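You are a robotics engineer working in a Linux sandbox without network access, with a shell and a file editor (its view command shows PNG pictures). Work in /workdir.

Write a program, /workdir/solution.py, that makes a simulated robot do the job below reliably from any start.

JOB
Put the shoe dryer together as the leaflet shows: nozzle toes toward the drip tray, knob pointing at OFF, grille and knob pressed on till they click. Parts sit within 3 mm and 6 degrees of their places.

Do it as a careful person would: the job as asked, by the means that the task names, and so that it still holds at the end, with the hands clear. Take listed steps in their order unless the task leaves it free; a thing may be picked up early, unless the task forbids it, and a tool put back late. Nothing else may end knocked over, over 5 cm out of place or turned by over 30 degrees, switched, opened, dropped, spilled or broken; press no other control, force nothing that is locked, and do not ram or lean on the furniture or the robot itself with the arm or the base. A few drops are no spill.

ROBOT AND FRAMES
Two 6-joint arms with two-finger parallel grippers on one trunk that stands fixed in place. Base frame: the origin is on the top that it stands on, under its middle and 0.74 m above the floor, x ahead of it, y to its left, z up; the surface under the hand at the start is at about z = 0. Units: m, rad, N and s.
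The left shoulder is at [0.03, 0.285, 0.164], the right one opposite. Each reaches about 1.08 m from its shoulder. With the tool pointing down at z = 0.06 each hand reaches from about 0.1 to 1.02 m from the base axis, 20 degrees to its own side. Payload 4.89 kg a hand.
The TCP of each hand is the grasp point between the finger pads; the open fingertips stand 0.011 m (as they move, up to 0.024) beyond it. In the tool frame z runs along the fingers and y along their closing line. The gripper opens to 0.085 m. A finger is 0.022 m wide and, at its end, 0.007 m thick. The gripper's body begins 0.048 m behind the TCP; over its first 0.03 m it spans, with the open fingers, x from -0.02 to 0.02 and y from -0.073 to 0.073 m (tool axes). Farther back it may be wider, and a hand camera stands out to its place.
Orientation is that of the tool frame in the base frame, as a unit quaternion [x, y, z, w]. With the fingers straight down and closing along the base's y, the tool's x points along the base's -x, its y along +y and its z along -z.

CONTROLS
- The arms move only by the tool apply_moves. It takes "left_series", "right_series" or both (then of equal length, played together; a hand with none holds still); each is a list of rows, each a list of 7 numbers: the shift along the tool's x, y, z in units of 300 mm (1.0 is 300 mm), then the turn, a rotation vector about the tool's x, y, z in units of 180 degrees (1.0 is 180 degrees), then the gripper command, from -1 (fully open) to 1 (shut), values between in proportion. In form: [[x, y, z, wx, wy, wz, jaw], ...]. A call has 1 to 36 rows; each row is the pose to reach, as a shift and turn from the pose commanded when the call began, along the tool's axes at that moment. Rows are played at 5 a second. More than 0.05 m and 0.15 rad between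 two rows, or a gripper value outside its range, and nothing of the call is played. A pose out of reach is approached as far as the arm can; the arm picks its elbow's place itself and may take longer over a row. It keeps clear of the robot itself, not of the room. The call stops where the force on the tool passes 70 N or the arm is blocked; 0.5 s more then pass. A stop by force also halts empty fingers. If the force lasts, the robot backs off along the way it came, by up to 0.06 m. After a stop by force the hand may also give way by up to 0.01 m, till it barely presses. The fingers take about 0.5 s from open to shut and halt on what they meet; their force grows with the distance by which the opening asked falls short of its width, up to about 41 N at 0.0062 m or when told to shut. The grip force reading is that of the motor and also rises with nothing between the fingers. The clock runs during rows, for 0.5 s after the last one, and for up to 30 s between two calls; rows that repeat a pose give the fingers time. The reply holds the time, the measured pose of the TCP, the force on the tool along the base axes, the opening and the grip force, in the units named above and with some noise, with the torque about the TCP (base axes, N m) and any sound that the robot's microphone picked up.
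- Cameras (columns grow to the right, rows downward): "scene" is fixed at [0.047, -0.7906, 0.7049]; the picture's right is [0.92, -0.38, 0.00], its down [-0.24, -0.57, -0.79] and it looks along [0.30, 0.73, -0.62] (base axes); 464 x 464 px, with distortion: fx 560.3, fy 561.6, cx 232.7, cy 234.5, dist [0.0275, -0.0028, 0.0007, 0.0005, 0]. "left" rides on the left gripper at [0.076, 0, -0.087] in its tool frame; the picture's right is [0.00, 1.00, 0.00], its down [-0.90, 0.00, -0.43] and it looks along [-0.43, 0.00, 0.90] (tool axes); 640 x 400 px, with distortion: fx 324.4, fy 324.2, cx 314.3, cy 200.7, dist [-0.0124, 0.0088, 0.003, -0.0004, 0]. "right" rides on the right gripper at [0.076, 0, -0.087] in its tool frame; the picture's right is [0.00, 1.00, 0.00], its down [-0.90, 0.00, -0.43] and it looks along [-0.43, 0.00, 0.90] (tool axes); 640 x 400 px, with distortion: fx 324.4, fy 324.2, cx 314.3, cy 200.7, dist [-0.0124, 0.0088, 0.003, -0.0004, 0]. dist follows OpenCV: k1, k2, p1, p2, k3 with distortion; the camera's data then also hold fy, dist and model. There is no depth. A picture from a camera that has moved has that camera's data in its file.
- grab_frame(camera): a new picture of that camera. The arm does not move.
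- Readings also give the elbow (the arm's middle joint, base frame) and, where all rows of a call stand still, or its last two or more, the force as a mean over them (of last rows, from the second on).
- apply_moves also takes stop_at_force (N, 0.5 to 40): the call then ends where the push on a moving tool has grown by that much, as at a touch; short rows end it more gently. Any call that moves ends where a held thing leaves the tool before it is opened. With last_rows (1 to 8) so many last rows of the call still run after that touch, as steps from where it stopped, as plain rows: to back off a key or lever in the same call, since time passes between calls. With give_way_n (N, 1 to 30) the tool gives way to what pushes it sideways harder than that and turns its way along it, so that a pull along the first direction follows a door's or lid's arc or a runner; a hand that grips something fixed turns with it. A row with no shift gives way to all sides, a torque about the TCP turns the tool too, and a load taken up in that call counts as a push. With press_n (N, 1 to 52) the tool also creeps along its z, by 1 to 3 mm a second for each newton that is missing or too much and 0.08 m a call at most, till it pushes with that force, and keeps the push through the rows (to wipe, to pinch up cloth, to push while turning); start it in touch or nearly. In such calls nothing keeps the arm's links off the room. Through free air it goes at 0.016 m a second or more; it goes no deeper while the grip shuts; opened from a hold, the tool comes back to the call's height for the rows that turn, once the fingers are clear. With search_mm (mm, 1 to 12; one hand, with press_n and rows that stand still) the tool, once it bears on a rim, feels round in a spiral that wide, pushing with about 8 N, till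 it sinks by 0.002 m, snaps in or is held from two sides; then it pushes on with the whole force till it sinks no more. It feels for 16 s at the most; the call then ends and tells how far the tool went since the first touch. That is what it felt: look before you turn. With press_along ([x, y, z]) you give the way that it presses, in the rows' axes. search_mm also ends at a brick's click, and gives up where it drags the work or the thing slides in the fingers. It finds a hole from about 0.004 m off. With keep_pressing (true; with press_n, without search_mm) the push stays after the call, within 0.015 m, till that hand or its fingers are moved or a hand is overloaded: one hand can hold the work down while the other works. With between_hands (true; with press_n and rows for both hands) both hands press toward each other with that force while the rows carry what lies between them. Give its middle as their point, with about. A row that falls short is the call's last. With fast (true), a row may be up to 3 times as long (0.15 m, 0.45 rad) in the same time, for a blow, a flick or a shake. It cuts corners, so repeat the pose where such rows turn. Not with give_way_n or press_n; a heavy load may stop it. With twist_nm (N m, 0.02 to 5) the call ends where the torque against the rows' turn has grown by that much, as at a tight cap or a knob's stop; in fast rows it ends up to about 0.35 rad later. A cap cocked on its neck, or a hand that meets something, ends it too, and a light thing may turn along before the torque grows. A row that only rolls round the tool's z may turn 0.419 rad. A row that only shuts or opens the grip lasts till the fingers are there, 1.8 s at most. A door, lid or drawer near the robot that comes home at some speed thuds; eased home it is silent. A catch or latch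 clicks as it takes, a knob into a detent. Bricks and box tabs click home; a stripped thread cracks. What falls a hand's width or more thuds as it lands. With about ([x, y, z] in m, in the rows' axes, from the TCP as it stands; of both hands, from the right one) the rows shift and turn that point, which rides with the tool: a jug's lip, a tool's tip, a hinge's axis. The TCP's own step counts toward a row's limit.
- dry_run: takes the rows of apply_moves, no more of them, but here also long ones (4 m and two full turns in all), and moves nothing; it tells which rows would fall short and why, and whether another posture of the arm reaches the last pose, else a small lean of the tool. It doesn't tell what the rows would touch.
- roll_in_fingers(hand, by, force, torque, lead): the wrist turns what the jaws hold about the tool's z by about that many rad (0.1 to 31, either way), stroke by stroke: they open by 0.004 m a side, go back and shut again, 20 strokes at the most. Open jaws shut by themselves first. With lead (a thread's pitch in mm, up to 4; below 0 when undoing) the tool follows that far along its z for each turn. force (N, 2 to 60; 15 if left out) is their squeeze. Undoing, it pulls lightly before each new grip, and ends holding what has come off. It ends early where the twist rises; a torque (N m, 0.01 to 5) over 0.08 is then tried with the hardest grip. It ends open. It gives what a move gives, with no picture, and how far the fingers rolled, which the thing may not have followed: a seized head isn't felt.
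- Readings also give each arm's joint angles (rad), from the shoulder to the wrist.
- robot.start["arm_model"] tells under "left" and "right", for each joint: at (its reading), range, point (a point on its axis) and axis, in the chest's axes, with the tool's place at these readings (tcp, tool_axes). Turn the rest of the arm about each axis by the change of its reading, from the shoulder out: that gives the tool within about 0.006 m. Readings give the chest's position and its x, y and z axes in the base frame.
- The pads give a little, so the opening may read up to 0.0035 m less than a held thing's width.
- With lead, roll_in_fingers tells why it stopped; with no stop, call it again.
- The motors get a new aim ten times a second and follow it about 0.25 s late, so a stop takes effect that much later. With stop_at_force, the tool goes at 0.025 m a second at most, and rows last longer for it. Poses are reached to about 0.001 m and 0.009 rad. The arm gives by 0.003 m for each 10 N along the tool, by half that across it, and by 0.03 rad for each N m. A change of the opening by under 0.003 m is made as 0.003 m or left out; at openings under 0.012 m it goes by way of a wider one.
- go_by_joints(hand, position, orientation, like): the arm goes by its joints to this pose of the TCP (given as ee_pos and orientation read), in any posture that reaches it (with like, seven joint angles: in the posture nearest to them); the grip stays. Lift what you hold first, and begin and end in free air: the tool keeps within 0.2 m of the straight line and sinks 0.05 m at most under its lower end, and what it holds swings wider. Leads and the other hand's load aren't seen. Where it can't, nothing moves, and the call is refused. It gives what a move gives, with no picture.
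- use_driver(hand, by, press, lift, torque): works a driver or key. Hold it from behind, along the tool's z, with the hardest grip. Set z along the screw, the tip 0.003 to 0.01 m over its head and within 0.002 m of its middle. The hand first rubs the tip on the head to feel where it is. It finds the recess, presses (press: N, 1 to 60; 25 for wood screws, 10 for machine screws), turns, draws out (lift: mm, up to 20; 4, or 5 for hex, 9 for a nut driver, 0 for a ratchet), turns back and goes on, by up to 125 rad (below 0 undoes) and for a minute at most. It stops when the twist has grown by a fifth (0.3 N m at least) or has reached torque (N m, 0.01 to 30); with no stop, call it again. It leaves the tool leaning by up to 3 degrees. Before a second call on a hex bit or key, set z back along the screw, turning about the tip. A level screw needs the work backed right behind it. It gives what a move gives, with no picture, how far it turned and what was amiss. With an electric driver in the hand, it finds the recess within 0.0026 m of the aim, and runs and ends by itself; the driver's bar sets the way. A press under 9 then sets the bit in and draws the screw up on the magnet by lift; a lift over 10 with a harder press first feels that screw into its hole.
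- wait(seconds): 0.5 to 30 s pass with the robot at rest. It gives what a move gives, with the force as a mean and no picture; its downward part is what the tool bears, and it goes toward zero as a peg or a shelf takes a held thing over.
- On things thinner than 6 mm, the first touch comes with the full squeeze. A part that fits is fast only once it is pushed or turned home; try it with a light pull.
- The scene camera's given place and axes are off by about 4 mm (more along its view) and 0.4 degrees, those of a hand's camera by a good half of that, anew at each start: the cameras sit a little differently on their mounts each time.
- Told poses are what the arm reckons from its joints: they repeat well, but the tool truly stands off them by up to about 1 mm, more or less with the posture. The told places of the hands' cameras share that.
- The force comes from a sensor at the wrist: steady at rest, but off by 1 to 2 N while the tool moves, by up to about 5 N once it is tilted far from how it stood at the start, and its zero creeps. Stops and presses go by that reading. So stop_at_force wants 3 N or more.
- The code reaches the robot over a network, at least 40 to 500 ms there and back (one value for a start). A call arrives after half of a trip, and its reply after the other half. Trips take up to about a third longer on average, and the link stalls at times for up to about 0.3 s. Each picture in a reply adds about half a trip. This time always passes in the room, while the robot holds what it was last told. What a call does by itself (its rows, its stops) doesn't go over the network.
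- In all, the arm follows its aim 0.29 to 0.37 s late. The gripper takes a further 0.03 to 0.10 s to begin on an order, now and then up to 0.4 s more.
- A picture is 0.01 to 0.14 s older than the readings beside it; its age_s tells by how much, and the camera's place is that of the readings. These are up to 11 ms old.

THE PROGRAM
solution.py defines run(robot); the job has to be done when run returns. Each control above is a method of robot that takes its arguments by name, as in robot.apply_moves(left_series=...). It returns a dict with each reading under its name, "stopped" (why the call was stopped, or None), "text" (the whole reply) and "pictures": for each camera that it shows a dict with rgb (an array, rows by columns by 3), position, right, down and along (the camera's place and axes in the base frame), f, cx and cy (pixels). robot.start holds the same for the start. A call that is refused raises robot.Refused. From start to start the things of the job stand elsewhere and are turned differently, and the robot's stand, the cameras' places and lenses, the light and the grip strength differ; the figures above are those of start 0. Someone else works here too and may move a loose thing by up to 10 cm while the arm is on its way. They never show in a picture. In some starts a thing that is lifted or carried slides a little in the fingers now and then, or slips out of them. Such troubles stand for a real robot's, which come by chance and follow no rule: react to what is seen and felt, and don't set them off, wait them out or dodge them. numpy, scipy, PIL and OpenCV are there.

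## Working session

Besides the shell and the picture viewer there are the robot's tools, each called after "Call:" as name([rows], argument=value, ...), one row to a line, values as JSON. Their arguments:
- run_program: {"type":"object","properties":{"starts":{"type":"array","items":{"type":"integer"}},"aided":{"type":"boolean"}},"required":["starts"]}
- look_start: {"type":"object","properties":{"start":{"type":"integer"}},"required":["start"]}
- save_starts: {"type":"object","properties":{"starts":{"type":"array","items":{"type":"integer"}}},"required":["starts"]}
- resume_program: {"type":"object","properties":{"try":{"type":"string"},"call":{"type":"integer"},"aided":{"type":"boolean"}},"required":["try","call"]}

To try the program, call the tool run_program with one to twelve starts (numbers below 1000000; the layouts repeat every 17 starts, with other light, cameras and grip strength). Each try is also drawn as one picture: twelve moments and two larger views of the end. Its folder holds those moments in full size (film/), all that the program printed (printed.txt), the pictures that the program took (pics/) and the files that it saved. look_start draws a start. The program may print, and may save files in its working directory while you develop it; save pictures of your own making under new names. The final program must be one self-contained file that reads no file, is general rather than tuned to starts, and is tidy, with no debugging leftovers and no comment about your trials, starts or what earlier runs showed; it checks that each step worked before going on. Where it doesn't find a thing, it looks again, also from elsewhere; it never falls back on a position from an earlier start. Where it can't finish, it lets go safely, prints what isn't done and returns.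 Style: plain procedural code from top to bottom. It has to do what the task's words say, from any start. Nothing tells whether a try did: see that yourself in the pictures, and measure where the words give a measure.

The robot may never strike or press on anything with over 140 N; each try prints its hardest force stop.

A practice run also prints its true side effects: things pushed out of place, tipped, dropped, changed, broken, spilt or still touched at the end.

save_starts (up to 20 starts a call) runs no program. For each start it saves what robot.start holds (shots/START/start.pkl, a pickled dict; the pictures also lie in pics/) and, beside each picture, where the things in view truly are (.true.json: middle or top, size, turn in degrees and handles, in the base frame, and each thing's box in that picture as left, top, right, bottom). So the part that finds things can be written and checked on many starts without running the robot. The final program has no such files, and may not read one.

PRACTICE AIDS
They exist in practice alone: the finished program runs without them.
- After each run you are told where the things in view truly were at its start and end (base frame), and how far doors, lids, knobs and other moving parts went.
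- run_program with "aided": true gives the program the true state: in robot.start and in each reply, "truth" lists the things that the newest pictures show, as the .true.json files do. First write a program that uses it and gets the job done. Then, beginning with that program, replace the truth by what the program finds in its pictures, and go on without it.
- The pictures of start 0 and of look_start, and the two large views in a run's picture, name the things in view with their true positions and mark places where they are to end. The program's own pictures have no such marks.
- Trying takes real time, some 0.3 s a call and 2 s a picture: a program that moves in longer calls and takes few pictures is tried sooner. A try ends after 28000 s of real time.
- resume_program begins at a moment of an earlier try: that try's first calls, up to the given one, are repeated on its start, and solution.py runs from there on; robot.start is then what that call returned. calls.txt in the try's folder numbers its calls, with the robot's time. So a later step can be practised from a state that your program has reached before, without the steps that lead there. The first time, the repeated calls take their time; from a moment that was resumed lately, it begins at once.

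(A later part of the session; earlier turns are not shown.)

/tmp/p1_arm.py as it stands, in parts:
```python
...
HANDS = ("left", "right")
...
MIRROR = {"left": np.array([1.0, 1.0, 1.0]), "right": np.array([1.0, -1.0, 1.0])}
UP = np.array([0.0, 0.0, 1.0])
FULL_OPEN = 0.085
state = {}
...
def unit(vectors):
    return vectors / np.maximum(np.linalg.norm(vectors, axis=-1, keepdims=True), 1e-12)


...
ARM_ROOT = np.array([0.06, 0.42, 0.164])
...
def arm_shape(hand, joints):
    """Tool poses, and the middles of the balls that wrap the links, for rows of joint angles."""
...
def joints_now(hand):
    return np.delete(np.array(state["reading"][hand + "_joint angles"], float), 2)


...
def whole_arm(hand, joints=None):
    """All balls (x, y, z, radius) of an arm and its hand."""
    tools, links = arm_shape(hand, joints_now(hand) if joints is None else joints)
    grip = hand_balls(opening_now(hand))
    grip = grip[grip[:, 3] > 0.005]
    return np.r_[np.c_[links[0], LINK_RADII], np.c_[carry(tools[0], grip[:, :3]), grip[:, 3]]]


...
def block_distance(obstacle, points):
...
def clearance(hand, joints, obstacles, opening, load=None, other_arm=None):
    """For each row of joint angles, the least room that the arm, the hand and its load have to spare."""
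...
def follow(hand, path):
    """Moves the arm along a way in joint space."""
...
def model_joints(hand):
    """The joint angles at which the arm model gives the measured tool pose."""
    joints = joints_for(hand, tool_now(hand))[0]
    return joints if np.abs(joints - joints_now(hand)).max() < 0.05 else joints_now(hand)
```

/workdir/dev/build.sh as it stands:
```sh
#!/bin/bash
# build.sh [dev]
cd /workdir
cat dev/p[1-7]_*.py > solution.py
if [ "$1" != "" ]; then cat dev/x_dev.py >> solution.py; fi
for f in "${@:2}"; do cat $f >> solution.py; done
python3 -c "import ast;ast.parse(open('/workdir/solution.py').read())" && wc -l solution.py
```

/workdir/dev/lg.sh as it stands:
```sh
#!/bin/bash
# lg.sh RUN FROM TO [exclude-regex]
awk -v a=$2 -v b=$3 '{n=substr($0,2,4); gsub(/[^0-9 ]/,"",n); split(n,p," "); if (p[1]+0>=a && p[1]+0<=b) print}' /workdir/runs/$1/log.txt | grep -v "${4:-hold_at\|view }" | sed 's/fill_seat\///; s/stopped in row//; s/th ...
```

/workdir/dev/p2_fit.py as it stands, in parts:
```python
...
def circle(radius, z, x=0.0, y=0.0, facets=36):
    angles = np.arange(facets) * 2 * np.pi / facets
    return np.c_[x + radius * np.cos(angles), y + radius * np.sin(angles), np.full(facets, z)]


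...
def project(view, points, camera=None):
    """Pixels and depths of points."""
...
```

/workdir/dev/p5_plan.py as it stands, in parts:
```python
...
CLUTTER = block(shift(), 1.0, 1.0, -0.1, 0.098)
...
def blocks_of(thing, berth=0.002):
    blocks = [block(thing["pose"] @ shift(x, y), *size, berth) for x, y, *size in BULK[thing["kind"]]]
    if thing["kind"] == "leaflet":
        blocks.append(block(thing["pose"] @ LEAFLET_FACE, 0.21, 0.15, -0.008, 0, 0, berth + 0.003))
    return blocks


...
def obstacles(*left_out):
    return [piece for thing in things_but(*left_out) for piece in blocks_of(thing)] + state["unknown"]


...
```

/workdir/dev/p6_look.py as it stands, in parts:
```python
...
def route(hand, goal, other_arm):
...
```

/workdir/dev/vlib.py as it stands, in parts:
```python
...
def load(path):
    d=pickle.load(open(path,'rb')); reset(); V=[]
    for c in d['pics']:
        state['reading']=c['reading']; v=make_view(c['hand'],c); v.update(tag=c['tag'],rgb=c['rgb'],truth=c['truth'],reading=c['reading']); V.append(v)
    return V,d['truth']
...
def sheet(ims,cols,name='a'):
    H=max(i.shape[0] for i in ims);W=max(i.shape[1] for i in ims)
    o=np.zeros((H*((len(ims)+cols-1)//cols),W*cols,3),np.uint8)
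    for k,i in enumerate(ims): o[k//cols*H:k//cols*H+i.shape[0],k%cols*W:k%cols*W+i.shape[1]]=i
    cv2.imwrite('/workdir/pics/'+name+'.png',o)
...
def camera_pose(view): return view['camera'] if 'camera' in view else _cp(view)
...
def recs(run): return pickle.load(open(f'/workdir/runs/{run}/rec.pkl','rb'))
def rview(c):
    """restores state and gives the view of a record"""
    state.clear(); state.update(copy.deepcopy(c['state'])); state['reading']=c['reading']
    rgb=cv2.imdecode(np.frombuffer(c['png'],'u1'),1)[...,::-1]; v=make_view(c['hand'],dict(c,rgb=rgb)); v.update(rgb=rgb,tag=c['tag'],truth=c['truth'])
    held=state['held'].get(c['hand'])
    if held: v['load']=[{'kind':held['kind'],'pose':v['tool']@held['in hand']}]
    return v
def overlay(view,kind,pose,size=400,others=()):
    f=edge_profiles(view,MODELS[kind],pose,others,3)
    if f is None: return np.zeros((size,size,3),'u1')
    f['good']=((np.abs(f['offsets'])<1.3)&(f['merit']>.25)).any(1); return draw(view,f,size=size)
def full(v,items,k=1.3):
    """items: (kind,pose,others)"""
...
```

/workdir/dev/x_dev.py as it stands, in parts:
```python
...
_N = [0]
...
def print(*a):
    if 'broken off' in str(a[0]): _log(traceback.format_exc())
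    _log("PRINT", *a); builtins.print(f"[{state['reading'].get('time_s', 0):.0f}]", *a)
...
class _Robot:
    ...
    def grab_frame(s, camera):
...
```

```bash
cd /workdir; cat > dev/mk_resume.py <<'E'
import sys,pickle,base64,zlib
run,call=sys.argv[1],int(sys.argv[2])
R=pickle.load(open(f'/workdir/runs/{run}/rec.pkl','rb'))
c=[c for c in R if c['call']==call][0]
extra=sys.argv[3] if len(sys.argv)>3 else ''
blob=base64.b64encode(zlib.compress(pickle.dumps(c['state']))).decode()
open('/workdir/dev/x_resume.py','w').write(f'''
import base64, zlib
def explore():
    keep = dict(robot=state['robot'], reading=state['reading'])
    state.clear(); state.update(pickle.loads(zlib.decompress(base64.b64decode({blob!r}))), **keep)
    _N[0] = {call}
    {extra or 'pass'}
''')
E
python3 dev/mk_resume.py 030_start92 272 "state['lost'].append(np.array([.444,-.547,.01]))"; bash dev/build.sh dev dev/x_resume.py; sed -n 270,273p runs/030_start92/calls.txt
grep -n "blocked" runs/030_start87/log.txt | head -3 | cut -c1-150; W=200 bash dev/lg.sh 030_start87 50 64; grep -n "passed its" runs/030_start97/log.txt | cut -c1-200
```

```text
2462 solution.py
270 561.4 s grab_frame
271 567.2 s apply_moves
272 567.3 s grab_frame
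273 574.1 s apply_moves
87:[ 56  133.0]      l look/go/follow 16  [287.8, 369.7, 222.2] F [-0.6, -0.6, 0.4] T [0.05, -0.01, 0.01] w 0.0851 STOP stopped in row 16 (left hand):
88:[ 56  133.0]  ! go the left arm was stopped on its way: stopped in row 16 (left hand): the arm was blocked (upper arm on something outside); the co
89:[ 56  133.0] PRINT the left arm was stopped on its way: stopped in row 16 (left hand): the arm was blocked (upper arm on something outside); the co
[ 50 108.9] go right False [523.9,275.4,177.2] yaw 96.9 tilt 8.4 cpu 0.0
[ 50 108.9] go right False [538.9,280.3,175.1] yaw 123.2 tilt 16.6 cpu 0.0
[ 50 108.9] go right False [508.3,277.2,174.7] yaw 70.6 tilt 16.4 cpu 0.0
[ 51 114.7] r look/go/follow 24 [606.4,-393.9,438.7] F [0.4,1.0,-1.4] T [-0.15,0.0,-0.05] w 0.0851 
[ 52 118.0] l look/go/follow 13 [525.2,275.4,176.3] F [0.7,-0.1,0.4] T [0.03,0.09,0.0] w 0.0851 
[ 53 118.0] closely filter 3 [535.2,232.3,0.0] yaw -129.3 tilt 0.0 up 1.00 worth 0.89 [535. 232. 27.] cpu 4
[ 53 118.0] go left False [392.3,411.9,189.2] yaw -167.1 tilt 20.8 cpu 0.0
[ 53 118.0] go left False [386.3,424.0,189.0] yaw -142.8 tilt 21.3 cpu 0.0
[ 53 118.0] go left False [392.6,398.4,189.0] yaw 168.7 tilt 21.3 cpu 0.0
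[ 53 118.0] go right False [392.8,410.8,189.9] yaw -167.0 tilt 20.8 cpu 0.0
[ 53 118.0] go right False [387.3,423.3,189.7] yaw -142.8 tilt 21.3 cpu 0.0
[ 53 118.0] go right False [392.6,397.2,189.6] yaw 168.8 tilt 21.3 cpu 0.0
[ 54 128.8] l look/go/follow 29 [361.5,366.2,189.1] F [0.9,-0.3,0.5] T [0.04,0.14,0.02] w 0.0851 
[ 55 128.8] go left False [345.6,439.0,189.0] yaw 102.9 tilt 8.5 cpu 0.0
[ 55 128.8] go left False [359.6,445.8,186.6] yaw 129.3 tilt 16.6 cpu 0.0
[ 55 128.8] go left False [330.0,438.6,186.9] yaw 76.6 tilt 16.5 cpu 0.0
[ 55 128.8] go right False [344.5,438.8,189.7] yaw 103.0 tilt 8.4 cpu 0.0
[ 55 128.8] go right False [358.9,445.3,187.7] yaw 129.3 tilt 16.6 cpu 0.0
[ 55 128.8] go right False [328.7,438.9,187.3] yaw 76.7 tilt 16.4 cpu 0.0
[ 55 128.8] go left False [390.0,410.4,189.0] yaw 12.9 tilt 8.5 cpu 0.0
[ 55 128.8] go left False [396.8,396.4,186.6] yaw 39.3 tilt 16.6 cpu 0.0
[ 55 128.8] go left False [389.6,426.0,186.9] yaw -13.4 tilt 16.5 cpu 0.0
[ 55 128.8] go right False [389.8,411.6,189.7] yaw 13.0 tilt 8.4 cpu 0.0
[ 55 128.8] go right False [396.2,397.2,187.7] yaw 39.3 tilt 16.6 cpu 0.0
[ 55 128.8] go right False [389.9,427.3,187.3] yaw -13.3 tilt 16.4 cpu 0.0
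[ 56 133.0] l look/go/follow 16 [287.8,369.7,222.2] F [-0.6,-0.6,0.4] T [0.05,-0.01,0.01] w 0.0851 STOP 16 the arm was blocked (upper arm on something outside); the c 
[ 56 133.0] ! go the left arm was stopped on its way: 16 the arm was blocked (upper arm on something outside); the commanded pose is now the measured one
[ 56 133.0] PRINT the left arm was stopped on its way: 16 the arm was blocked (upper arm on something outside); the commanded pose is now the measured one
[ 57 135.4] l look/go/follow 13 [289.7,366.0,226.4] F [0.5,0.9,-0.1] T [-0.1,0.07,-0.01] w 0.0851 STOP 2 the arm was blocked (upper arm on something outside); the co 
[ 57 135.4] ! go the left arm was stopped on its way: 2 the arm was blocked (upper arm on something outside); the commanded pose is now the measured one
[ 57 135.4] PRINT the left arm was stopped on its way: 2 the arm was blocked (upper arm on something outside); the commanded pose is now the measured one
[ 58 138.2] l look/go/follow 10 [333.1,370.9,188.4] F [-0.2,-0.3,0.4] T [0.03,-0.02,-0.01] w 0.0851 
[ 59 138.2] go left False [322.2,422.7,189.0] yaw 147.9 tilt 8.5 cpu 0.0
[ 59 138.2] go left False [327.2,437.5,186.6] yaw 174.3 tilt 16.6 cpu 0.0
[ 59 138.2] go left False [311.4,411.4,186.9] yaw 121.6 tilt 16.5 cpu 0.0
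[ 59 138.2] go right False [321.5,421.8,189.7] yaw 148.0 tilt 8.4 cpu 0.0
[ 59 138.2] go right False [327.1,436.5,187.7] yaw 174.3 tilt 16.6 cpu 0.0
[ 60 142.0] l look/go/follow 13 [593.7,285.5,437.7] F [1.2,0.1,-0.7] T [-0.03,0.11,-0.03] w 0.0851 
[ 61 148.5] r look/go/follow 29 [309.9,409.8,185.8] F [0.2,0.2,-0.6] T [-0.02,0.0,0.03] w 0.0851 
[ 62 148.5] closely tube 3 [353.6,402.4,-0.0] yaw 85.9 tilt 0.0 up 1.00 worth 0.94 [354. 402. 47.] cpu 5
[ 62 148.5] thing body [333.5,-51.7,-0.0] yaw -91.2 tilt 0.0 worth 0.88 seat None
[ 62 148.5] thing leaflet [561.1,-62.3,-0.0] yaw -90.9 tilt 0.0 worth 0.96 seat None
[ 62 148.5] thing tray [258.1,279.0,0.0] yaw 102.8 tilt 0.0 worth 0.92 seat None
[ 62 148.5] thing nozzle [317.2,-341.0,-0.0] yaw 133.1 tilt 0.0 worth 0.99 seat None
[ 62 148.5] thing nozzle [343.3,-477.7,-0.0] yaw 83.6 tilt 0.0 worth 0.98 seat None
[ 62 148.5] thing wheel [482.1,-353.1,-0.0] yaw 1.7 tilt 0.0 worth 0.97 seat None
[ 62 148.5] thing grille [114.8,-292.6,-0.0] yaw -1.6 tilt 0.0 worth 0.93 seat None
[ 62 148.5] thing tube [543.6,306.8,0.0] yaw 0.2 tilt 0.0 worth 0.95 seat None
[ 62 148.5] thing tube [365.4,327.1,0.0] yaw 113.3 tilt 0.0 worth 0.87 seat None
[ 62 148.5] thing tube [149.8,323.1,0.0] yaw 80.4 tilt 0.0 worth 0.86 seat None
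[ 62 148.5] thing knob [207.9,-418.6,-0.0] yaw 8.6 tilt 0.0 worth 0.99 seat None
[ 62 148.5] thing filter [535.2,232.3,0.0] yaw -129.3 tilt 0.0 worth 0.89 seat None
[ 62 148.5] thing tube [353.6,402.4,-0.0] yaw 85.9 tilt 0.0 worth 0.94 seat None
[ 62 148.5] walls 0.7270761358092637 0.54 0.6290000000000001
[ 62 148.5] RECOVER
[ 62 148.5] SEAT 0 filter
[ 62 148.5] take filter [535.2,232.3,0.0] yaw -129.3 tilt 0.0 left tilt 0 width 0.014 open 0.025 score 0.0218 goal [334.9,18.3,22.0] yaw -91.2 tilt 0.0
[ 63 155.1] l take/come_over/set_jaws 2 [593.5,285.7,437.7] F [1.13,0.03,-0.46] T [-0.02,0.12,-0.02] w 0.0253 
[ 64 163.2] r go_over/go/follow 29 [607.5,-395.7,435.5] F [0.5,0.8,-1.4] T [-0.12,0.0,-0.03] w 0.0851 
145:[ 91  268.8]      l fill_seat/take/set_jaws 2  [451.5, 446.4, 34.6] F [-0.89, -0.34, 13.52] T [0.12, -0.03, 0.01] w 0.0 STOP stopped in row 1 (left hand): the force on the tool passed its limit at
```

Call:
resume_program(try="030_start92", call=272)

```text
start 92: the program ran to its end; ended at 1083 s after 285 calls; force stops 0; side effects: none; picture: runs/031_start92/film.png
truly, at the start (base frame, m): dryer body middle [0.303, -0.047, 0.04], turned -90.0 degrees; charcoal filter middle [0.508, 0.206, 0.027], turned 95.0 degrees; drip tray middle [0.113, 0.125, 0.011], turned 85.0 degrees; air tube middle [0.455, -0.06, 0.048], turned -83.0 degrees; air tube middle [0.405, 0.177, 0.048], turned 88.0 degrees; air tube middle [0.257, 0.294, 0.048], turned 75.0 degrees; air tube middle [0.429, 0.252, 0.048], turned 28.0 degrees; shoe nozzle middle [0.388, -0.284, 0.049], turned -119.0 degrees; shoe nozzle middle [0.362, -0.438, 0.049], turned 151.0 degrees; fan grille middle [0.202, -0.408, 0.012], turned -168.0 degrees; timer knob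 middle [0.244, -0.507, 0.01], turned 72.0 degrees; shoe cream jar middle [0.296, -0.815, 0.019], turned -90.0 degrees; shoe lace packet middle [0.381, -0.81, 0.011], turned -86.0 degrees; toddler shoe middle [0.171, -0.815, 0.022], turned 0.0 degrees; suede brush middle [0.331, -0.905, 0.014], turned -2.0 degrees; toddler shoe middle [0.171, -0.905, 0.022], turned 0.0 degrees
truly, at the end (base frame, m): dryer body middle [0.303, -0.047, 0.04], turned -90.0 degrees; fan wheel middle [0.333, -0.048, 0.036], turned -148.0 degrees; charcoal filter middle [0.334, 0.023, 0.049], turned 90.0 degrees; drip tray middle [0.244, -0.047, 0.025], turned -90.0 degrees; air tube middle [0.333, -0.167, 0.108], turned -90.0 degrees; air tube middle [0.333, -0.167, 0.183], turned 90.0 degrees; air tube middle [0.334, 0.073, 0.183], turned 90.0 degrees; air tube middle [0.333, 0.073, 0.108], turned 90.0 degrees; shoe nozzle middle [0.319, 0.074, 0.259], turned -90.0 degrees; shoe nozzle middle [0.319, -0.167, 0.259], turned -91.0 degrees; fan grille middle [0.333, -0.047, 0.066], turned 140.0 degrees; timer knob middle [0.323, -0.117, 0.07], turned -91.0 degrees
[716] the right arm was stopped on its way: stopped in row 5 (right hand): the held thing left the tool; the commanded pose is now the measured one
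[716] the tray is not in the fingers
[1083] The shoe dryer is put together.
pecks {'grille': 1, 'tray': 3, 'tube': 4, 'nozzle': 2} views 68 calls 557 real 407 cpu 34
```

```bash
cd /workdir; export OMP_NUM_THREADS=1; cat > dev/e.py <<'E'
exec(open('/workdir/dev/vlib.py').read())
R=recs('030_start87')
v=rview([c for c in R if c['call']<=55][-1])
print(joints_now('left'), state['left wall'], state['far wall'])
E
python3 dev/e.py; ls runs/030_start87/film; cat > solution.py <<'E'
def run(robot):
    s = robot.start
    print(s['text'])
    robot.grab_frame(camera='scene')
E
```

```text
[-0.15  -0.438  2.318  1.866  1.717  1.642] 0.54 0.7270761358092637
00_0s.png
01_47s.png
02_81s.png
03_148s.png
04_194s.png
05_282s.png
06_356s.png
07_493s.png
08_614s.png
09_841s.png
10_985s.png
11_1096s.png
```

Call:
resume_program(try="030_start87", call=56)

```text
start 87: the program ran to its end; ended at 133 s after 1 calls; force stops 0; side effects: sd tube2 is still touched; picture: runs/032_start87/film.png
truly, at the start (base frame, m): dryer body middle [0.304, -0.052, 0.04], turned -91.0 degrees; fan wheel middle [0.483, -0.354, 0.014], turned -7.0 degrees; charcoal filter middle [0.536, 0.232, 0.027], turned -128.0 degrees; drip tray middle [0.259, 0.277, 0.011], turned -77.0 degrees; air tube middle [0.354, 0.402, 0.048], turned -94.0 degrees; air tube middle [0.366, 0.327, 0.048], turned 113.0 degrees; air tube middle [0.15, 0.322, 0.048], turned 80.0 degrees; air tube middle [0.544, 0.306, 0.048], turned 0.0 degrees; shoe nozzle middle [0.328, -0.332, 0.049], turned 133.0 degrees; shoe nozzle middle [0.357, -0.48, 0.049], turned 84.0 degrees; timer knob middle [0.208, -0.419, 0.01], turned 8.0 degrees; dryer leaflet middle [0.561, -0.061, 0.133], turned -91.0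 degrees
truly, at the end (base frame, m): dryer body middle [0.304, -0.052, 0.04], turned -91.0 degrees; fan wheel middle [0.483, -0.354, 0.014], turned -7.0 degrees; charcoal filter middle [0.536, 0.232, 0.027], turned -128.0 degrees; drip tray middle [0.259, 0.277, 0.011], turned -77.0 degrees; air tube middle [0.354, 0.402, 0.048], turned -94.0 degrees; air tube middle [0.366, 0.327, 0.048], turned 113.0 degrees; air tube middle [0.163, 0.333, 0.047], turned 87.0 degrees; air tube middle [0.544, 0.306, 0.048], turned 0.0 degrees; shoe nozzle middle [0.328, -0.332, 0.049], turned 133.0 degrees; shoe nozzle middle [0.357, -0.48, 0.049], turned 84.0 degrees; timer knob middle [0.208, -0.419, 0.01], turned 8.0 degrees
time_s: 133.0
left_ee_pos: [0.2878, 0.3698, 0.2221]
left_orientation: [-0.158, 0.985, 0.019, 0.07]
left_ft_force: [-0.6, -0.6, 0.4]
left_ft_torque: [0.05, -0.01, 0.01]
left_grip_width: 0.0851
left_grasp_force: 0.1
left_joint angles: [-0.389, -0.902, 0.0, 2.423, 1.665, 1.576, -0.07]
left_elbow: [-0.246, 0.287, 0.428]
right_ee_pos: [0.6063, -0.3938, 0.4386]
right_orientation: [0.099, 0.97, -0.023, 0.22]
right_ft_force: [0.8, 0.7, -1.2]
right_ft_torque: [-0.09, 0.04, -0.02]
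right_grip_width: 0.0851
right_grasp_force: 0.1
right_joint angles: [-0.197, -0.129, 0.0, 1.628, 1.946, 1.576, 0.005]
right_elbow: [0.007, -0.4021, 0.5851]
left joints allow a turn about the tool's z of: [2.967, -3.142]
the left upper arm leant on something, up to 82 N
chest position: [0.0001, -0.0001, 0.1641]
chest axes: [[1.0, 0.0, 0.0004], [0.0, 1.0, 0.0008], [-0.0004, -0.0008, 1.0]]
hardest press of base, trunk or arm so far: 80 N
stops so far: 1
stopped in row 16 (left hand): the arm was blocked (upper arm on something outside); the commanded pose is now the measured one
```

```bash
cd /workdir; python3 dev/mk_resume.py 030_start87 53; cat > dev/x_exp.py <<'E'
def assemble():
    robot = state['robot']
    def tube():
        t = robot.r.grab_frame(camera='scene').get('truth') or []
        t = [x for x in t if x['name'] == 'air tube' and np.linalg.norm(np.array(x['centre'][:2]) - [.15, .322]) < .06]
        return (np.array(t[0]['centre']), t[0]['yaw'], t[0]['tilt']) if t else None
    def posture(pan, lift):
        c = np.array([(pan, lift, e, lift + e - p, np.pi / 2, 0) for e in np.arange(.3, 2.7, .1) for p in (0, -.4, -.8)])
        return c
    for lift in (0.0, -0.3, -0.5, -0.65, -0.8, 0.25):
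        pans = np.arange(-0.1, -0.71, -0.04)
        room = np.array([np.minimum(clearance('left', posture(p, lift), obstacles() + [CLUTTER], FULL_OPEN, None, whole_arm('right')), .012) for p in pans])
        heads = np.linalg.norm(arm_shape('left', posture(0, lift))[1][:, -4, :2] - ARM_ROOT[:2], axis=1)
        n = np.cumprod(room > .006, 0).sum(0) * (heads > .2)
        k = int(np.argmax(n + heads))
        if not n[k]: print('none', lift); continue
        q0 = posture(0.0, lift)[k]
        path = route('left', q0, whole_arm('right'))
        if not path: print('no path', lift); continue
        follow('left', path)
        t0 = tube(); last = None
        for p in pans[:n[k]]:
            follow('left', [model_joints('left'), posture(p, lift)[k]])
            t = tube(); last = p
            if t is None or t0 is None: print('unseen', lift, p); break
            if np.linalg.norm(t[0] - t0[0]) > .0009 or t[2] > 0 or 'leant' in state['reading']['text']:
                print('TOUCH', joints_now('left')[:2], t0, t); break
        else: print('free', lift, round(last, 2), t0)
        follow('left', [model_joints('left'), q0])
def leave(): pass
E
bash dev/build.sh dev dev/x_resume.py dev/x_exp.py; W=200 bash dev/lg.sh 030_start97 80 93; grep -n "closely\|thing filter" runs/030_start97/log.txt | head
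```

```text
2492 solution.py
[ 80 225.2] go right False [443.1,475.7,148.9] yaw 100.5 tilt 8.3 cpu 0.0
[ 80 225.2] go right False [457.6,481.7,146.7] yaw 126.8 tilt 16.5 cpu 0.0
[ 80 225.2] go right False [427.4,476.3,146.6] yaw 74.2 tilt 16.5 cpu 0.0
[ 80 225.2] go left False [443.5,475.6,148.6] yaw 100.5 tilt 8.3 cpu 0.9
[ 80 225.2] go left False [457.9,481.8,146.3] yaw 126.8 tilt 16.5 cpu 1.1
[ 80 225.2] go left False [427.8,476.0,146.4] yaw 74.2 tilt 16.5 cpu 1.0
[ 80 225.2] go right False [486.8,446.2,148.9] yaw 10.5 tilt 8.3 cpu 0.0
[ 80 225.2] go right False [492.8,431.6,146.7] yaw 36.8 tilt 16.5 cpu 0.0
[ 80 225.2] go right False [487.4,461.8,146.6] yaw -15.8 tilt 16.5 cpu 0.0
[ 80 225.2] go left False [486.8,445.7,148.6] yaw 10.5 tilt 8.3 cpu 1.1
[ 80 225.2] go left False [492.9,431.3,146.3] yaw 36.8 tilt 16.5 cpu 1.3
[ 80 225.2] go left False [487.2,461.4,146.4] yaw -15.8 tilt 16.5 cpu 1.1
[ 80 225.2] go right False [413.5,431.9,148.9] yaw -169.5 tilt 8.3 cpu 0.0
[ 80 225.2] go right False [407.5,446.4,146.7] yaw -143.2 tilt 16.5 cpu 0.0
[ 81 237.0] r look/go/follow 16 [412.8,415.9,146.3] F [0.1,0.0,-0.8] T [0.05,-0.01,0.02] w 0.0848 
[ 82 237.0] closely filter 3 [476.6,439.7,4.8] yaw 78.4 tilt 88.6 up 0.02 worth 0.93 [450. 439. 5.] cpu 3
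[ 82 237.0] SEAT 0 filter
[ 82 237.0] plan_help True cpu 2.3
[ 82 237.0] take filter [476.6,439.7,4.8] yaw 78.4 tilt 88.6 left tilt -15 width 0.0535 open 0.077 score 0.0235 goal [426.8,512.4,7.0] yaw 150.0 tilt 90.0
[ 83 245.1] l take/come_over/set_jaws 2 [592.9,286.8,437.6] F [-0.79,-0.4,-0.02] T [0.1,-0.14,-0.02] w 0.0783 
[ 84 252.9] r go_over/go/follow 30 [605.7,-395.9,438.4] F [0.1,0.3,0.0] T [-0.05,0.03,-0.02] w 0.0848 
[ 85 257.0] l go_over/go/follow 15 [451.7,444.8,146.0] F [0.1,-0.9,0.3] T [0.15,0.0,-0.01] w 0.0783 
[ 88 259.9] l take/come_over/glide 2 [451.1,445.1,130.4] F [-0.3,-0.2,0.3] T [0.06,-0.05,0.03] w 0.0783 
[ 89 265.4] l take 21 {'saf': 6} [449.6,443.5,30.0] F [0.6,-0.7,0.5] T [0.13,0.07,0.0] w 0.0783 
[ 90 267.1] l take/glide 3 {'saf': 6} [450.0,444.9,26.3] F [0.1,-0.7,1.4] T [0.09,-0.03,0.0] w 0.0783 
[ 91 268.8] l take/set_jaws 2 [451.5,446.4,34.6] F [-0.89,-0.34,13.52] T [0.12,-0.03,0.01] w 0.0 STOP 1 the force on the tool passed its limit at 70 N (the readings 
[ 91 268.8] LOSE filter [478.3,438.9,4.7] yaw 76.9 tilt 88.7 sup 0.95 seen 1.00 0.9548387096774194
[ 91 268.8] ! take the filter is not in the fingers
[ 91 268.8] ! fill_seat the filter is not in the fingers
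[ 91 268.8] PRINT the filter is not in the fingers
[ 91 268.8] RECOVER
[ 92 270.5] l recover/set_jaws 2 [451.4,446.5,34.8] F [-0.25,-0.52,0.38] T [0.05,-0.05,0.01] w 0.012 
[ 93 276.4] l recover/rise_clear 12 {'saf': 12} [451.0,446.6,154.2] F [0.3,-0.4,0.1] T [0.07,0.04,-0.03] w 0.012 
70:[ 53  136.9]   closely filter 3 [141.6, 215.5, 6.2] yaw 114.4 tilt 89.2 up 0.01 worth 0.86 [149. 241.   7.]  cpu 6
83:[ 53  136.9]    thing filter [141.6, 215.5, 6.2] yaw 114.4 tilt 89.2 worth 0.86 seat None
134:[ 82  237.0]   closely filter 3 [476.6, 439.7, 4.8] yaw 78.4 tilt 88.6 up 0.02 worth 0.93 [450. 439.   5.]  cpu 3
167:[106  314.1]   closely filter 3 [439.5, 397.1, 5.1] yaw 84.4 tilt 89.9 up 0.00 worth 0.95 [466. 394.   5.]  cpu 15
208:[131  389.4]   closely filter 3 [553.2, 415.8, 6.7] yaw -54.0 tilt 89.5 up 0.01 worth 0.94 [540. 439.   7.]  cpu 3
250:[156  456.5]   closely filter 3 [539.3, 500.2, -0.0] yaw 150.5 tilt 0.0 up 1.00 worth 0.89 [539. 500.  27.]  cpu 4
646:[443 1066.8]    thing filter [300.4, 154.9, 22.0] yaw 91.3 tilt 0.0 worth 0.89 seat 0
```

Call:
resume_program(try="030_start87", call=53, aided=true)

```text
start 87: the program ran to its end; ended at 143 s after 27 calls; force stops 0; side effects: none; picture: runs/033_start87/film.png
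truly, at the start (base frame, m): dryer body middle [0.304, -0.052, 0.04], turned -91.0 degrees; fan wheel middle [0.483, -0.354, 0.014], turned -7.0 degrees; charcoal filter middle [0.536, 0.232, 0.027], turned -128.0 degrees; drip tray middle [0.259, 0.277, 0.011], turned -77.0 degrees; air tube middle [0.354, 0.402, 0.048], turned -94.0 degrees; air tube middle [0.366, 0.327, 0.048], turned 113.0 degrees; air tube middle [0.15, 0.322, 0.048], turned 80.0 degrees; air tube middle [0.544, 0.306, 0.048], turned 0.0 degrees; shoe nozzle middle [0.328, -0.332, 0.049], turned 133.0 degrees; shoe nozzle middle [0.357, -0.48, 0.049], turned 84.0 degrees; timer knob middle [0.208, -0.419, 0.01], turned 8.0 degrees; dryer leaflet middle [0.561, -0.061, 0.133], turned -91.0 degrees
truly, at the end (base frame, m): dryer body middle [0.304, -0.052, 0.04], turned -91.0 degrees; fan wheel middle [0.483, -0.354, 0.014], turned -7.0 degrees; charcoal filter middle [0.536, 0.232, 0.027], turned -128.0 degrees; drip tray middle [0.259, 0.277, 0.011], turned -77.0 degrees; air tube middle [0.366, 0.327, 0.048], turned 113.0 degrees; air tube middle [0.154, 0.325, 0.048], turned 81.0 degrees; air tube middle [0.544, 0.306, 0.048], turned 0.0 degrees; shoe nozzle middle [0.328, -0.332, 0.049], turned 133.0 degrees; shoe nozzle middle [0.357, -0.48, 0.049], turned 84.0 degrees; timer knob middle [0.208, -0.419, 0.01], turned 8.0 degrees
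[128] TOUCH [-0.216  0.005] (array([0.15 , 0.322, 0.048]), 80.0, 0) (array([0.152, 0.324, 0.048]), 81.0, 0)
[135] TOUCH [-0.215 -0.302] (array([0.152, 0.324, 0.048]), 81.0, 0) (array([0.154, 0.325, 0.048]), 81.0, 0)
[137] no path -0.5
[137] no path -0.65
[137] no path -0.8
[142] free 0.25 -0.1 (array([0.154, 0.325, 0.048]), 81.0, 0)
[144] Not done: filter, wheel, knob, grille, tray, tube, tube, tube, tube, nozzle, nozzle
pecks {} views 0 calls 68 real 20 cpu 2
```

```bash
cd /workdir; export OMP_NUM_THREADS=1; cat > dev/e.py <<'E'
exec(open('/workdir/dev/vlib.py').read())
ims=[]
for run in ('030_start87','030_start95','030_start96','030_start97','030_start94'):
  R=recs(run); n=0
  for k,c in enumerate(R[:45]):
    v=rview(c)
    for h in HANDS:
        if h==c['hand']: continue
        B=whole_arm(h)[:4]; px,d=project(v,B[:,:3]-[0,0,.03])
        if (d>.1).all() and (px[:3,0]>60).all() and (px[:3,0]<580).all() and (px[:3,1]>40).all() and (px[:3,1]<380).all():
            cam=camera_pose(v)[:3,3]; el=np.degrees(np.arcsin(unit(cam-B[1,:3])[2]))
            ims.append((el,run,k,h))
ims.sort(); print(ims[:12])
out=[]
for el,run,k,h in ims[:4]:
    v=rview(recs(run)[k]); im=full(v,[],1.2); q=joints_now(h)
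    ahead=np.array([np.cos(q[0]),-np.sin(q[0]),0]); aside=np.array([np.sin(q[0]),np.cos(q[0]),0])
    for off in (.075,.115,.16,.2):
      for r,col in ((.06,(0,255,0)),(.083,(0,0,255))):
        a=np.linspace(0,6.283,60)[:,None]; P=(ARM_ROOT-off*aside+r*(np.cos(a)*ahead+np.sin(a)*UP))*MIRROR[h]
        for p in project(v,P)[0]: cv2.circle(im,tuple(map(int,p*1.2)),1,col,-1)
    out.append(im)
sheet(out,2)
L=pickle.load(open('dev/layouts.pkl','rb')); print(type(L))
for s,T in (L.items() if isinstance(L,dict) else enumerate(L)):
    for t in (T.values() if isinstance(T,dict) else T):
        try: c=np.array(t['centre'])
        except Exception: print(t); break
        r=np.linalg.norm(np.abs(c[:2])*[0,1]+[c[0],0]-ARM_ROOT[:2])
        if t['name'] in('air tube','shoe nozzle') and r<.26: print(s,t['name'],c[:2],round(r,3))
E
python3 dev/e.py
```

```text
[]Traceback (most recent call last):
  File "/workdir/dev/e.py", line 23, in <module>
    sheet(out,2)
    ~~~~~^^^^^^^
  File "<string>", line 30, in sheet
ValueError: max() iterable argument is empty
```

View /workdir/pics/a.png

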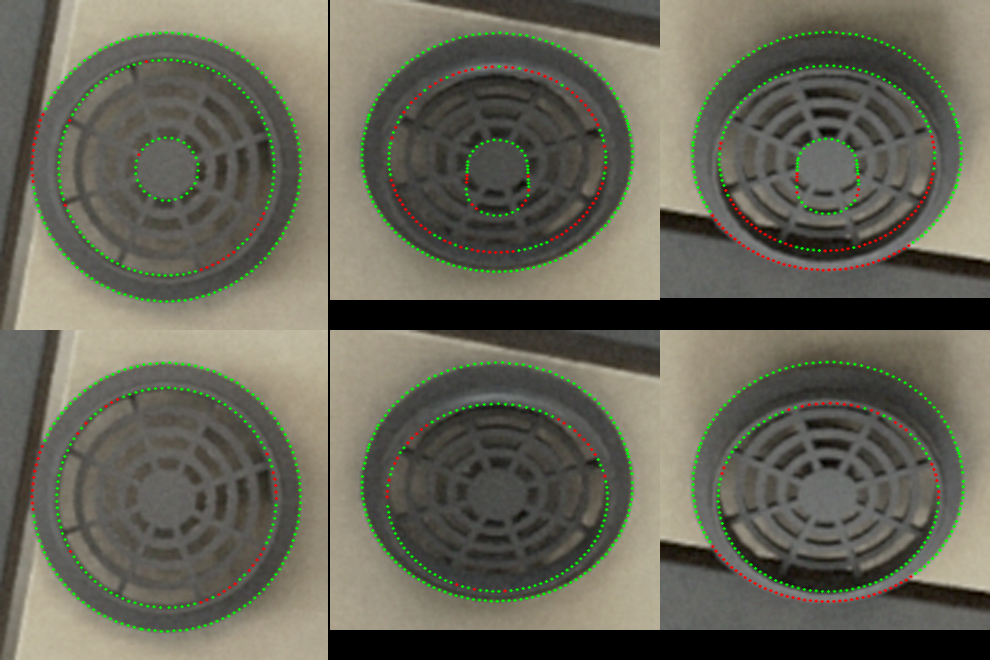

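```bash
cd /workdir; export OMP_NUM_THREADS=1; ls runs/032_start87/pics | tail -3; cat > dev/e.py <<'E'
exec(open('/workdir/dev/vlib.py').read())
import json
f=sorted(glob.glob('/workdir/runs/032_start87/pics/*scene.png'))[-1]; c=json.load(open(f[:-3]+'json')); im=cv2.imread(f)
K=4; im=cv2.resize(im,None,fx=K,fy=K,interpolation=cv2.INTER_CUBIC); raw=im.copy()
Rm=np.array([c['right'],c['down'],c['along']])
def pr(P):
    p=(P-np.array(c['position']))@Rm.T; x=p[:,:2]/p[:,2:]; r2=(x**2).sum(1,keepdims=True); d=c['dist']; x=x*(1+d[0]*r2+d[1]*r2**2)
    return (x*[c['f'],c.get('fy',c['f'])]+[c['cx'],c['cy']]+.5)*K
crops=[]
for h,q0 in (('left',-.389),('right',-.197)):
    ahead=np.array([np.cos(q0),-np.sin(q0),0]); aside=np.array([np.sin(q0),np.cos(q0),0])
    for off in (.075,.19):
      for r,col in ((.06,(0,255,0)),(.083,(0,0,255))):
        a=np.linspace(0,6.283,60)[:,None]; P=(ARM_ROOT-off*aside+r*(np.cos(a)*ahead+np.sin(a)*UP))*MIRROR[h]
        for p in pr(P): cv2.circle(im,tuple(map(int,p)),2,col,-1)
cv2.imwrite('pics/a.png',cv2.resize(im,None,fx=.6,fy=.6,interpolation=cv2.INTER_AREA))
L=pickle.load(open('dev/layouts.pkl','rb'))
for s,T in (L.items() if isinstance(L,dict) else enumerate(L)):
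    for t in (T.values() if isinstance(T,dict) else T):
        try: c=np.array(t['centre'])
        except Exception: print(t); break
        r=np.linalg.norm(np.abs(c[:2])*[0,1]+[c[0],0]-ARM_ROOT[:2])
        if t['name'] in('air tube','shoe nozzle') and r<.26: print(s,t['name'],c[:2],round(r,3))
E
python3 dev/e.py
```

```text
072_scene.json
072_scene.png
2 air tube [0.15  0.322] 0.133
5 air tube [0.109 0.17 ] 0.255
7 air tube [0.257 0.294] 0.234
8 air tube [0.134 0.233] 0.201
9 air tube [0.269 0.552] 0.247
12 air tube [0.056 0.182] 0.238
14 air tube [0.297 0.366] 0.243
```

View /workdir/pics/a.png

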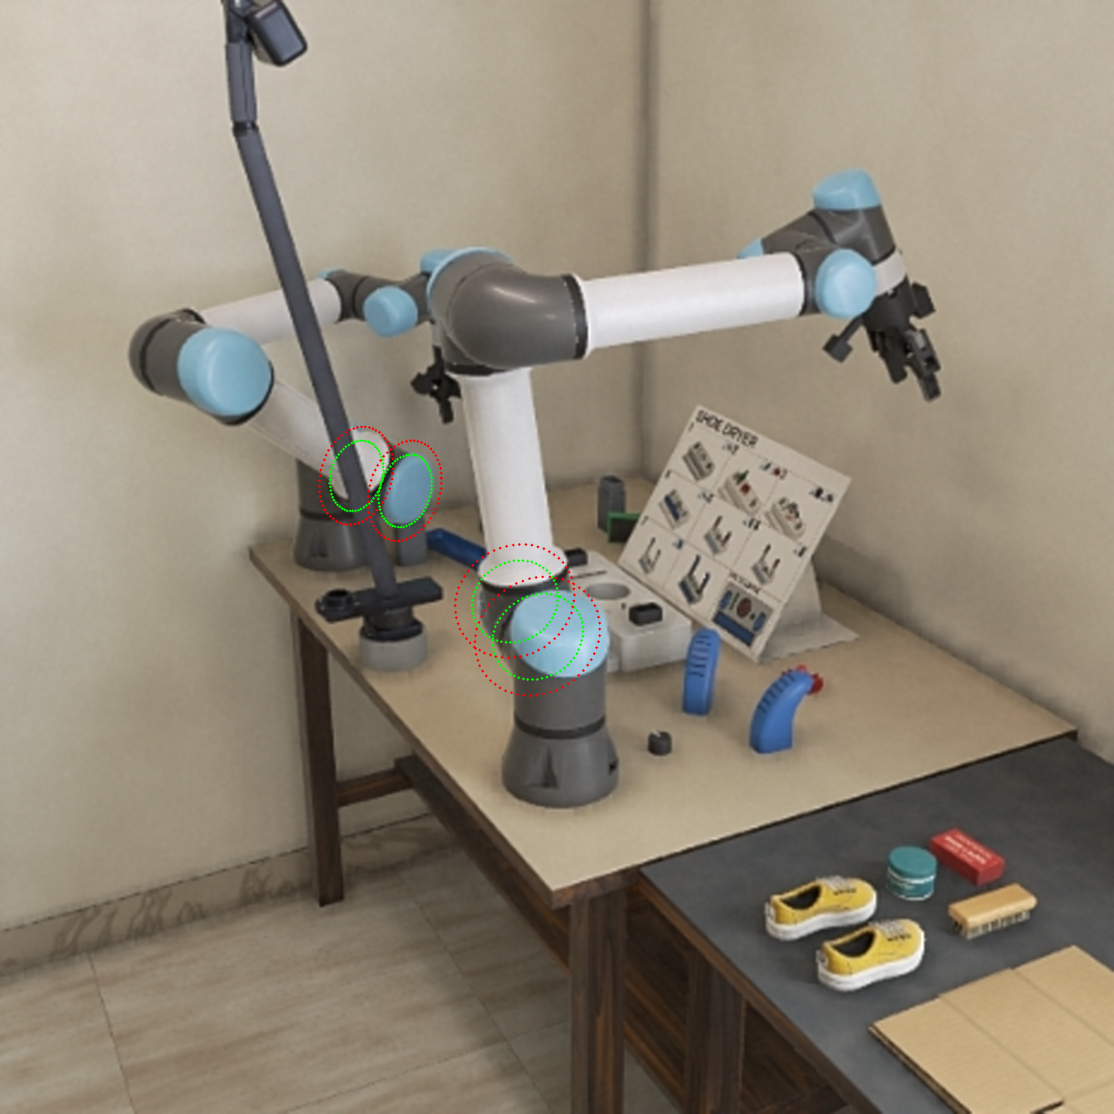

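```bash
cd /workdir; export OMP_NUM_THREADS=1; cat > dev/e.py <<'E'
exec(open('/workdir/dev/vlib.py').read())
import os,re
for d in sorted(glob.glob('/workdir/runs/0[23]*_start*')):
    s=int(d.split('start')[-1])
    if s%17 not in (2,8) or not os.path.exists(d+'/rec.pkl'): continue
    R=recs(d.split('/')[-1]); best=None; track=[]
    for c in R:
        q=c['reading']['left_joint angles'][0]; aside=np.array([np.sin(q),np.cos(q),0])
        for t in c['state']['things']:
            if t['kind']=='tube' and t.get('seat') is None and np.linalg.norm(t['pose'][:2,3]-ARM_ROOT[:2])<.22 and not any(t is h for h in c['state']['held'].values()):
                g=[min(block_distance(b,ARM_ROOT-o*aside) for b in blocks_of(t,0)) for o in (.12,.138,.155)]
                if best is None or g[1]<best[0][1]: best=(np.round(g,4),c['call'],round(q,2))
                p=tuple(np.round(t['pose'][:2,3]*1000).astype(int).tolist())
                if not track or np.abs(np.subtract(p,track[-1][1])).max()>2: track.append((c['call'],p))
    print(d[-12:],s%17,best,track[:5])
R=recs('030_start97'); ks=[k for k,c in enumerate(R) if 76<=c['call']<=88]; print([(k,R[k]['call'],R[k]['tag']) for k in ks])
V=[rview(R[k]) for k in ks]; P=[t for t in state['things'] if t['kind']=='filter'][0]['pose']; print(P.round(3))
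sheet([overlay(v,'filter',P,300) for v in V[-4:]],4)
E
python3 dev/e.py; W=200 bash dev/lg.sh 030_start97 54 75 "go \(left\|right\) False\|view \|thing "
```

```text
s/020_start2 2 (array([0.0846, 0.0875, 0.093 ]), 215, -0.14) [(49, (151, 322))]
s/020_start8 8 (array([0.0904, 0.0807, 0.0741]), 185, -0.44) [(49, (134, 234))]
/024_start70 2 (array([0.0846, 0.0876, 0.0932]), 278, -0.14) [(49, (151, 323))]
s/025_start2 2 (array([0.0949, 0.0991, 0.1055]), 81, -0.0) [(48, (151, 322))]
/026_start76 8 (array([0.091 , 0.0812, 0.0747]), 62, -0.18) [(47, (133, 233))]
s/027_start2 2 (array([0.0884, 0.0918, 0.0976]), 199, -0.09) [(48, (151, 323))]
/030_start87 2 (array([0.0786, 0.0809, 0.0861]), 59, -0.23) [(47, (150, 323)), (381, (172, 334))]
/030_start93 8 (array([0.0909, 0.081 , 0.0743]), 184, -0.43) [(47, (134, 233))]
/033_start87 2 None []
[(24, 76, 'examine/look_around/look'), (25, 80, 'examine/look_around/look'), (26, 82, 'examine/look_around/look'), (27, 87, 'fill_seat/take/come_over')]
[[ 0.023 -0.012 -1.     0.477]
 [ 0.11   0.994 -0.009  0.44 ]
 [ 0.994 -0.109  0.024  0.005]
 [ 0.     0.     0.     1.   ]]
[ 54 146.8] r take/come_over/set_jaws 2 [186.7,245.9,146.7] F [0.79,-0.11,0.38] T [0.01,0.1,-0.01] w 0.0779 
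[ 55 151.4] l go_over/go/follow 17 [258.8,-138.9,652.1] F [-0.8,-2.5,-1.2] T [0.16,-0.16,0.17] w 0.0853 
[ 56 158.2] r go_over/go/follow 28 [152.8,239.5,145.6] F [0.9,0.3,0.5] T [-0.02,0.1,0.01] w 0.0779 
[ 59 161.0] r take/come_over/glide 2 [155.0,238.6,129.7] F [0.6,0.0,0.6] T [0.01,0.05,0.01] w 0.0779 
[ 60 166.3] r take 21 {'saf': 6} [154.4,240.0,30.2] F [0.1,-0.2,0.4] T [0.03,-0.01,0.0] w 0.0779 
[ 61 168.1] r take/glide 3 {'saf': 6} [155.1,239.8,25.5] F [0.0,-0.2,0.2] T [0.04,0.0,-0.01] w 0.0779 
[ 62 170.0] r take/set_jaws 2 [155.1,239.8,25.7] F [0.35,-0.08,0.6] T [0.03,0.06,-0.01] w 0.054 
[ 63 170.0] grip [4.76,0.13,0.0] [0.0,-0.0,-0.03] sup 0.89 seen 0.77 [138.2,216.8,7.3] yaw 114.5 tilt 89.4 
[ 64 173.9] r take 10 {'saf': 12} [154.8,239.7,65.0] F [0.4,-0.2,-0.7] T [0.04,0.07,-0.04] w 0.054 
[ 65 176.1] r take/glide 5 [155.6,239.0,145.5] F [0.1,0.1,-0.4] T [0.0,0.02,0.0] w 0.054 
[ 66 179.4] r go_over/go/follow 11 [449.6,428.9,146.4] F [-0.2,-0.5,-0.4] T [0.06,-0.05,0.01] w 0.054 
[ 68 181.4] r set_down/glide 2 [449.5,428.9,129.8] F [-0.1,-0.1,-0.6] T [0.03,-0.03,0.02] w 0.054 
[ 69 186.3] r set_down/glide 19 {'saf': 5} [449.8,429.1,37.9] F [-0.3,0.0,-0.3] T [0.0,-0.07,0.0] w 0.054 
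[ 70 189.6] r set_down/glide 24 {'saf': 3} [450.3,429.1,26.1] F [0.0,0.1,1.1] T [0.05,-0.05,0.01] w 0.054 STOP 11 
[ 71 191.3] r set_down/let_go/set_jaws 2 [450.3,429.1,26.0] F [-0.28,-0.03,0.17] T [0.01,-0.08,0.0] w 0.0659 
[ 72 194.2] r set_down/let_go 9 [450.0,428.9,145.6] F [-0.1,0.1,-0.2] T [0.01,-0.02,-0.02] w 0.0659 
[ 73 196.0] r look_around/look/set_jaws 2 [450.0,428.9,145.5] F [-0.26,0.01,-0.58] T [0.03,-0.03,-0.02] w 0.0848 
[ 74 203.5] r look/go/follow 30 [610.4,-394.5,437.9] F [-0.4,-0.1,0.6] T [0.01,0.0,0.04] w 0.0848 
[ 75 209.8] l look/go/follow 26 [490.1,445.8,149.1] F [0.5,-0.1,1.0] T [0.0,0.02,0.03] w 0.0853 
```

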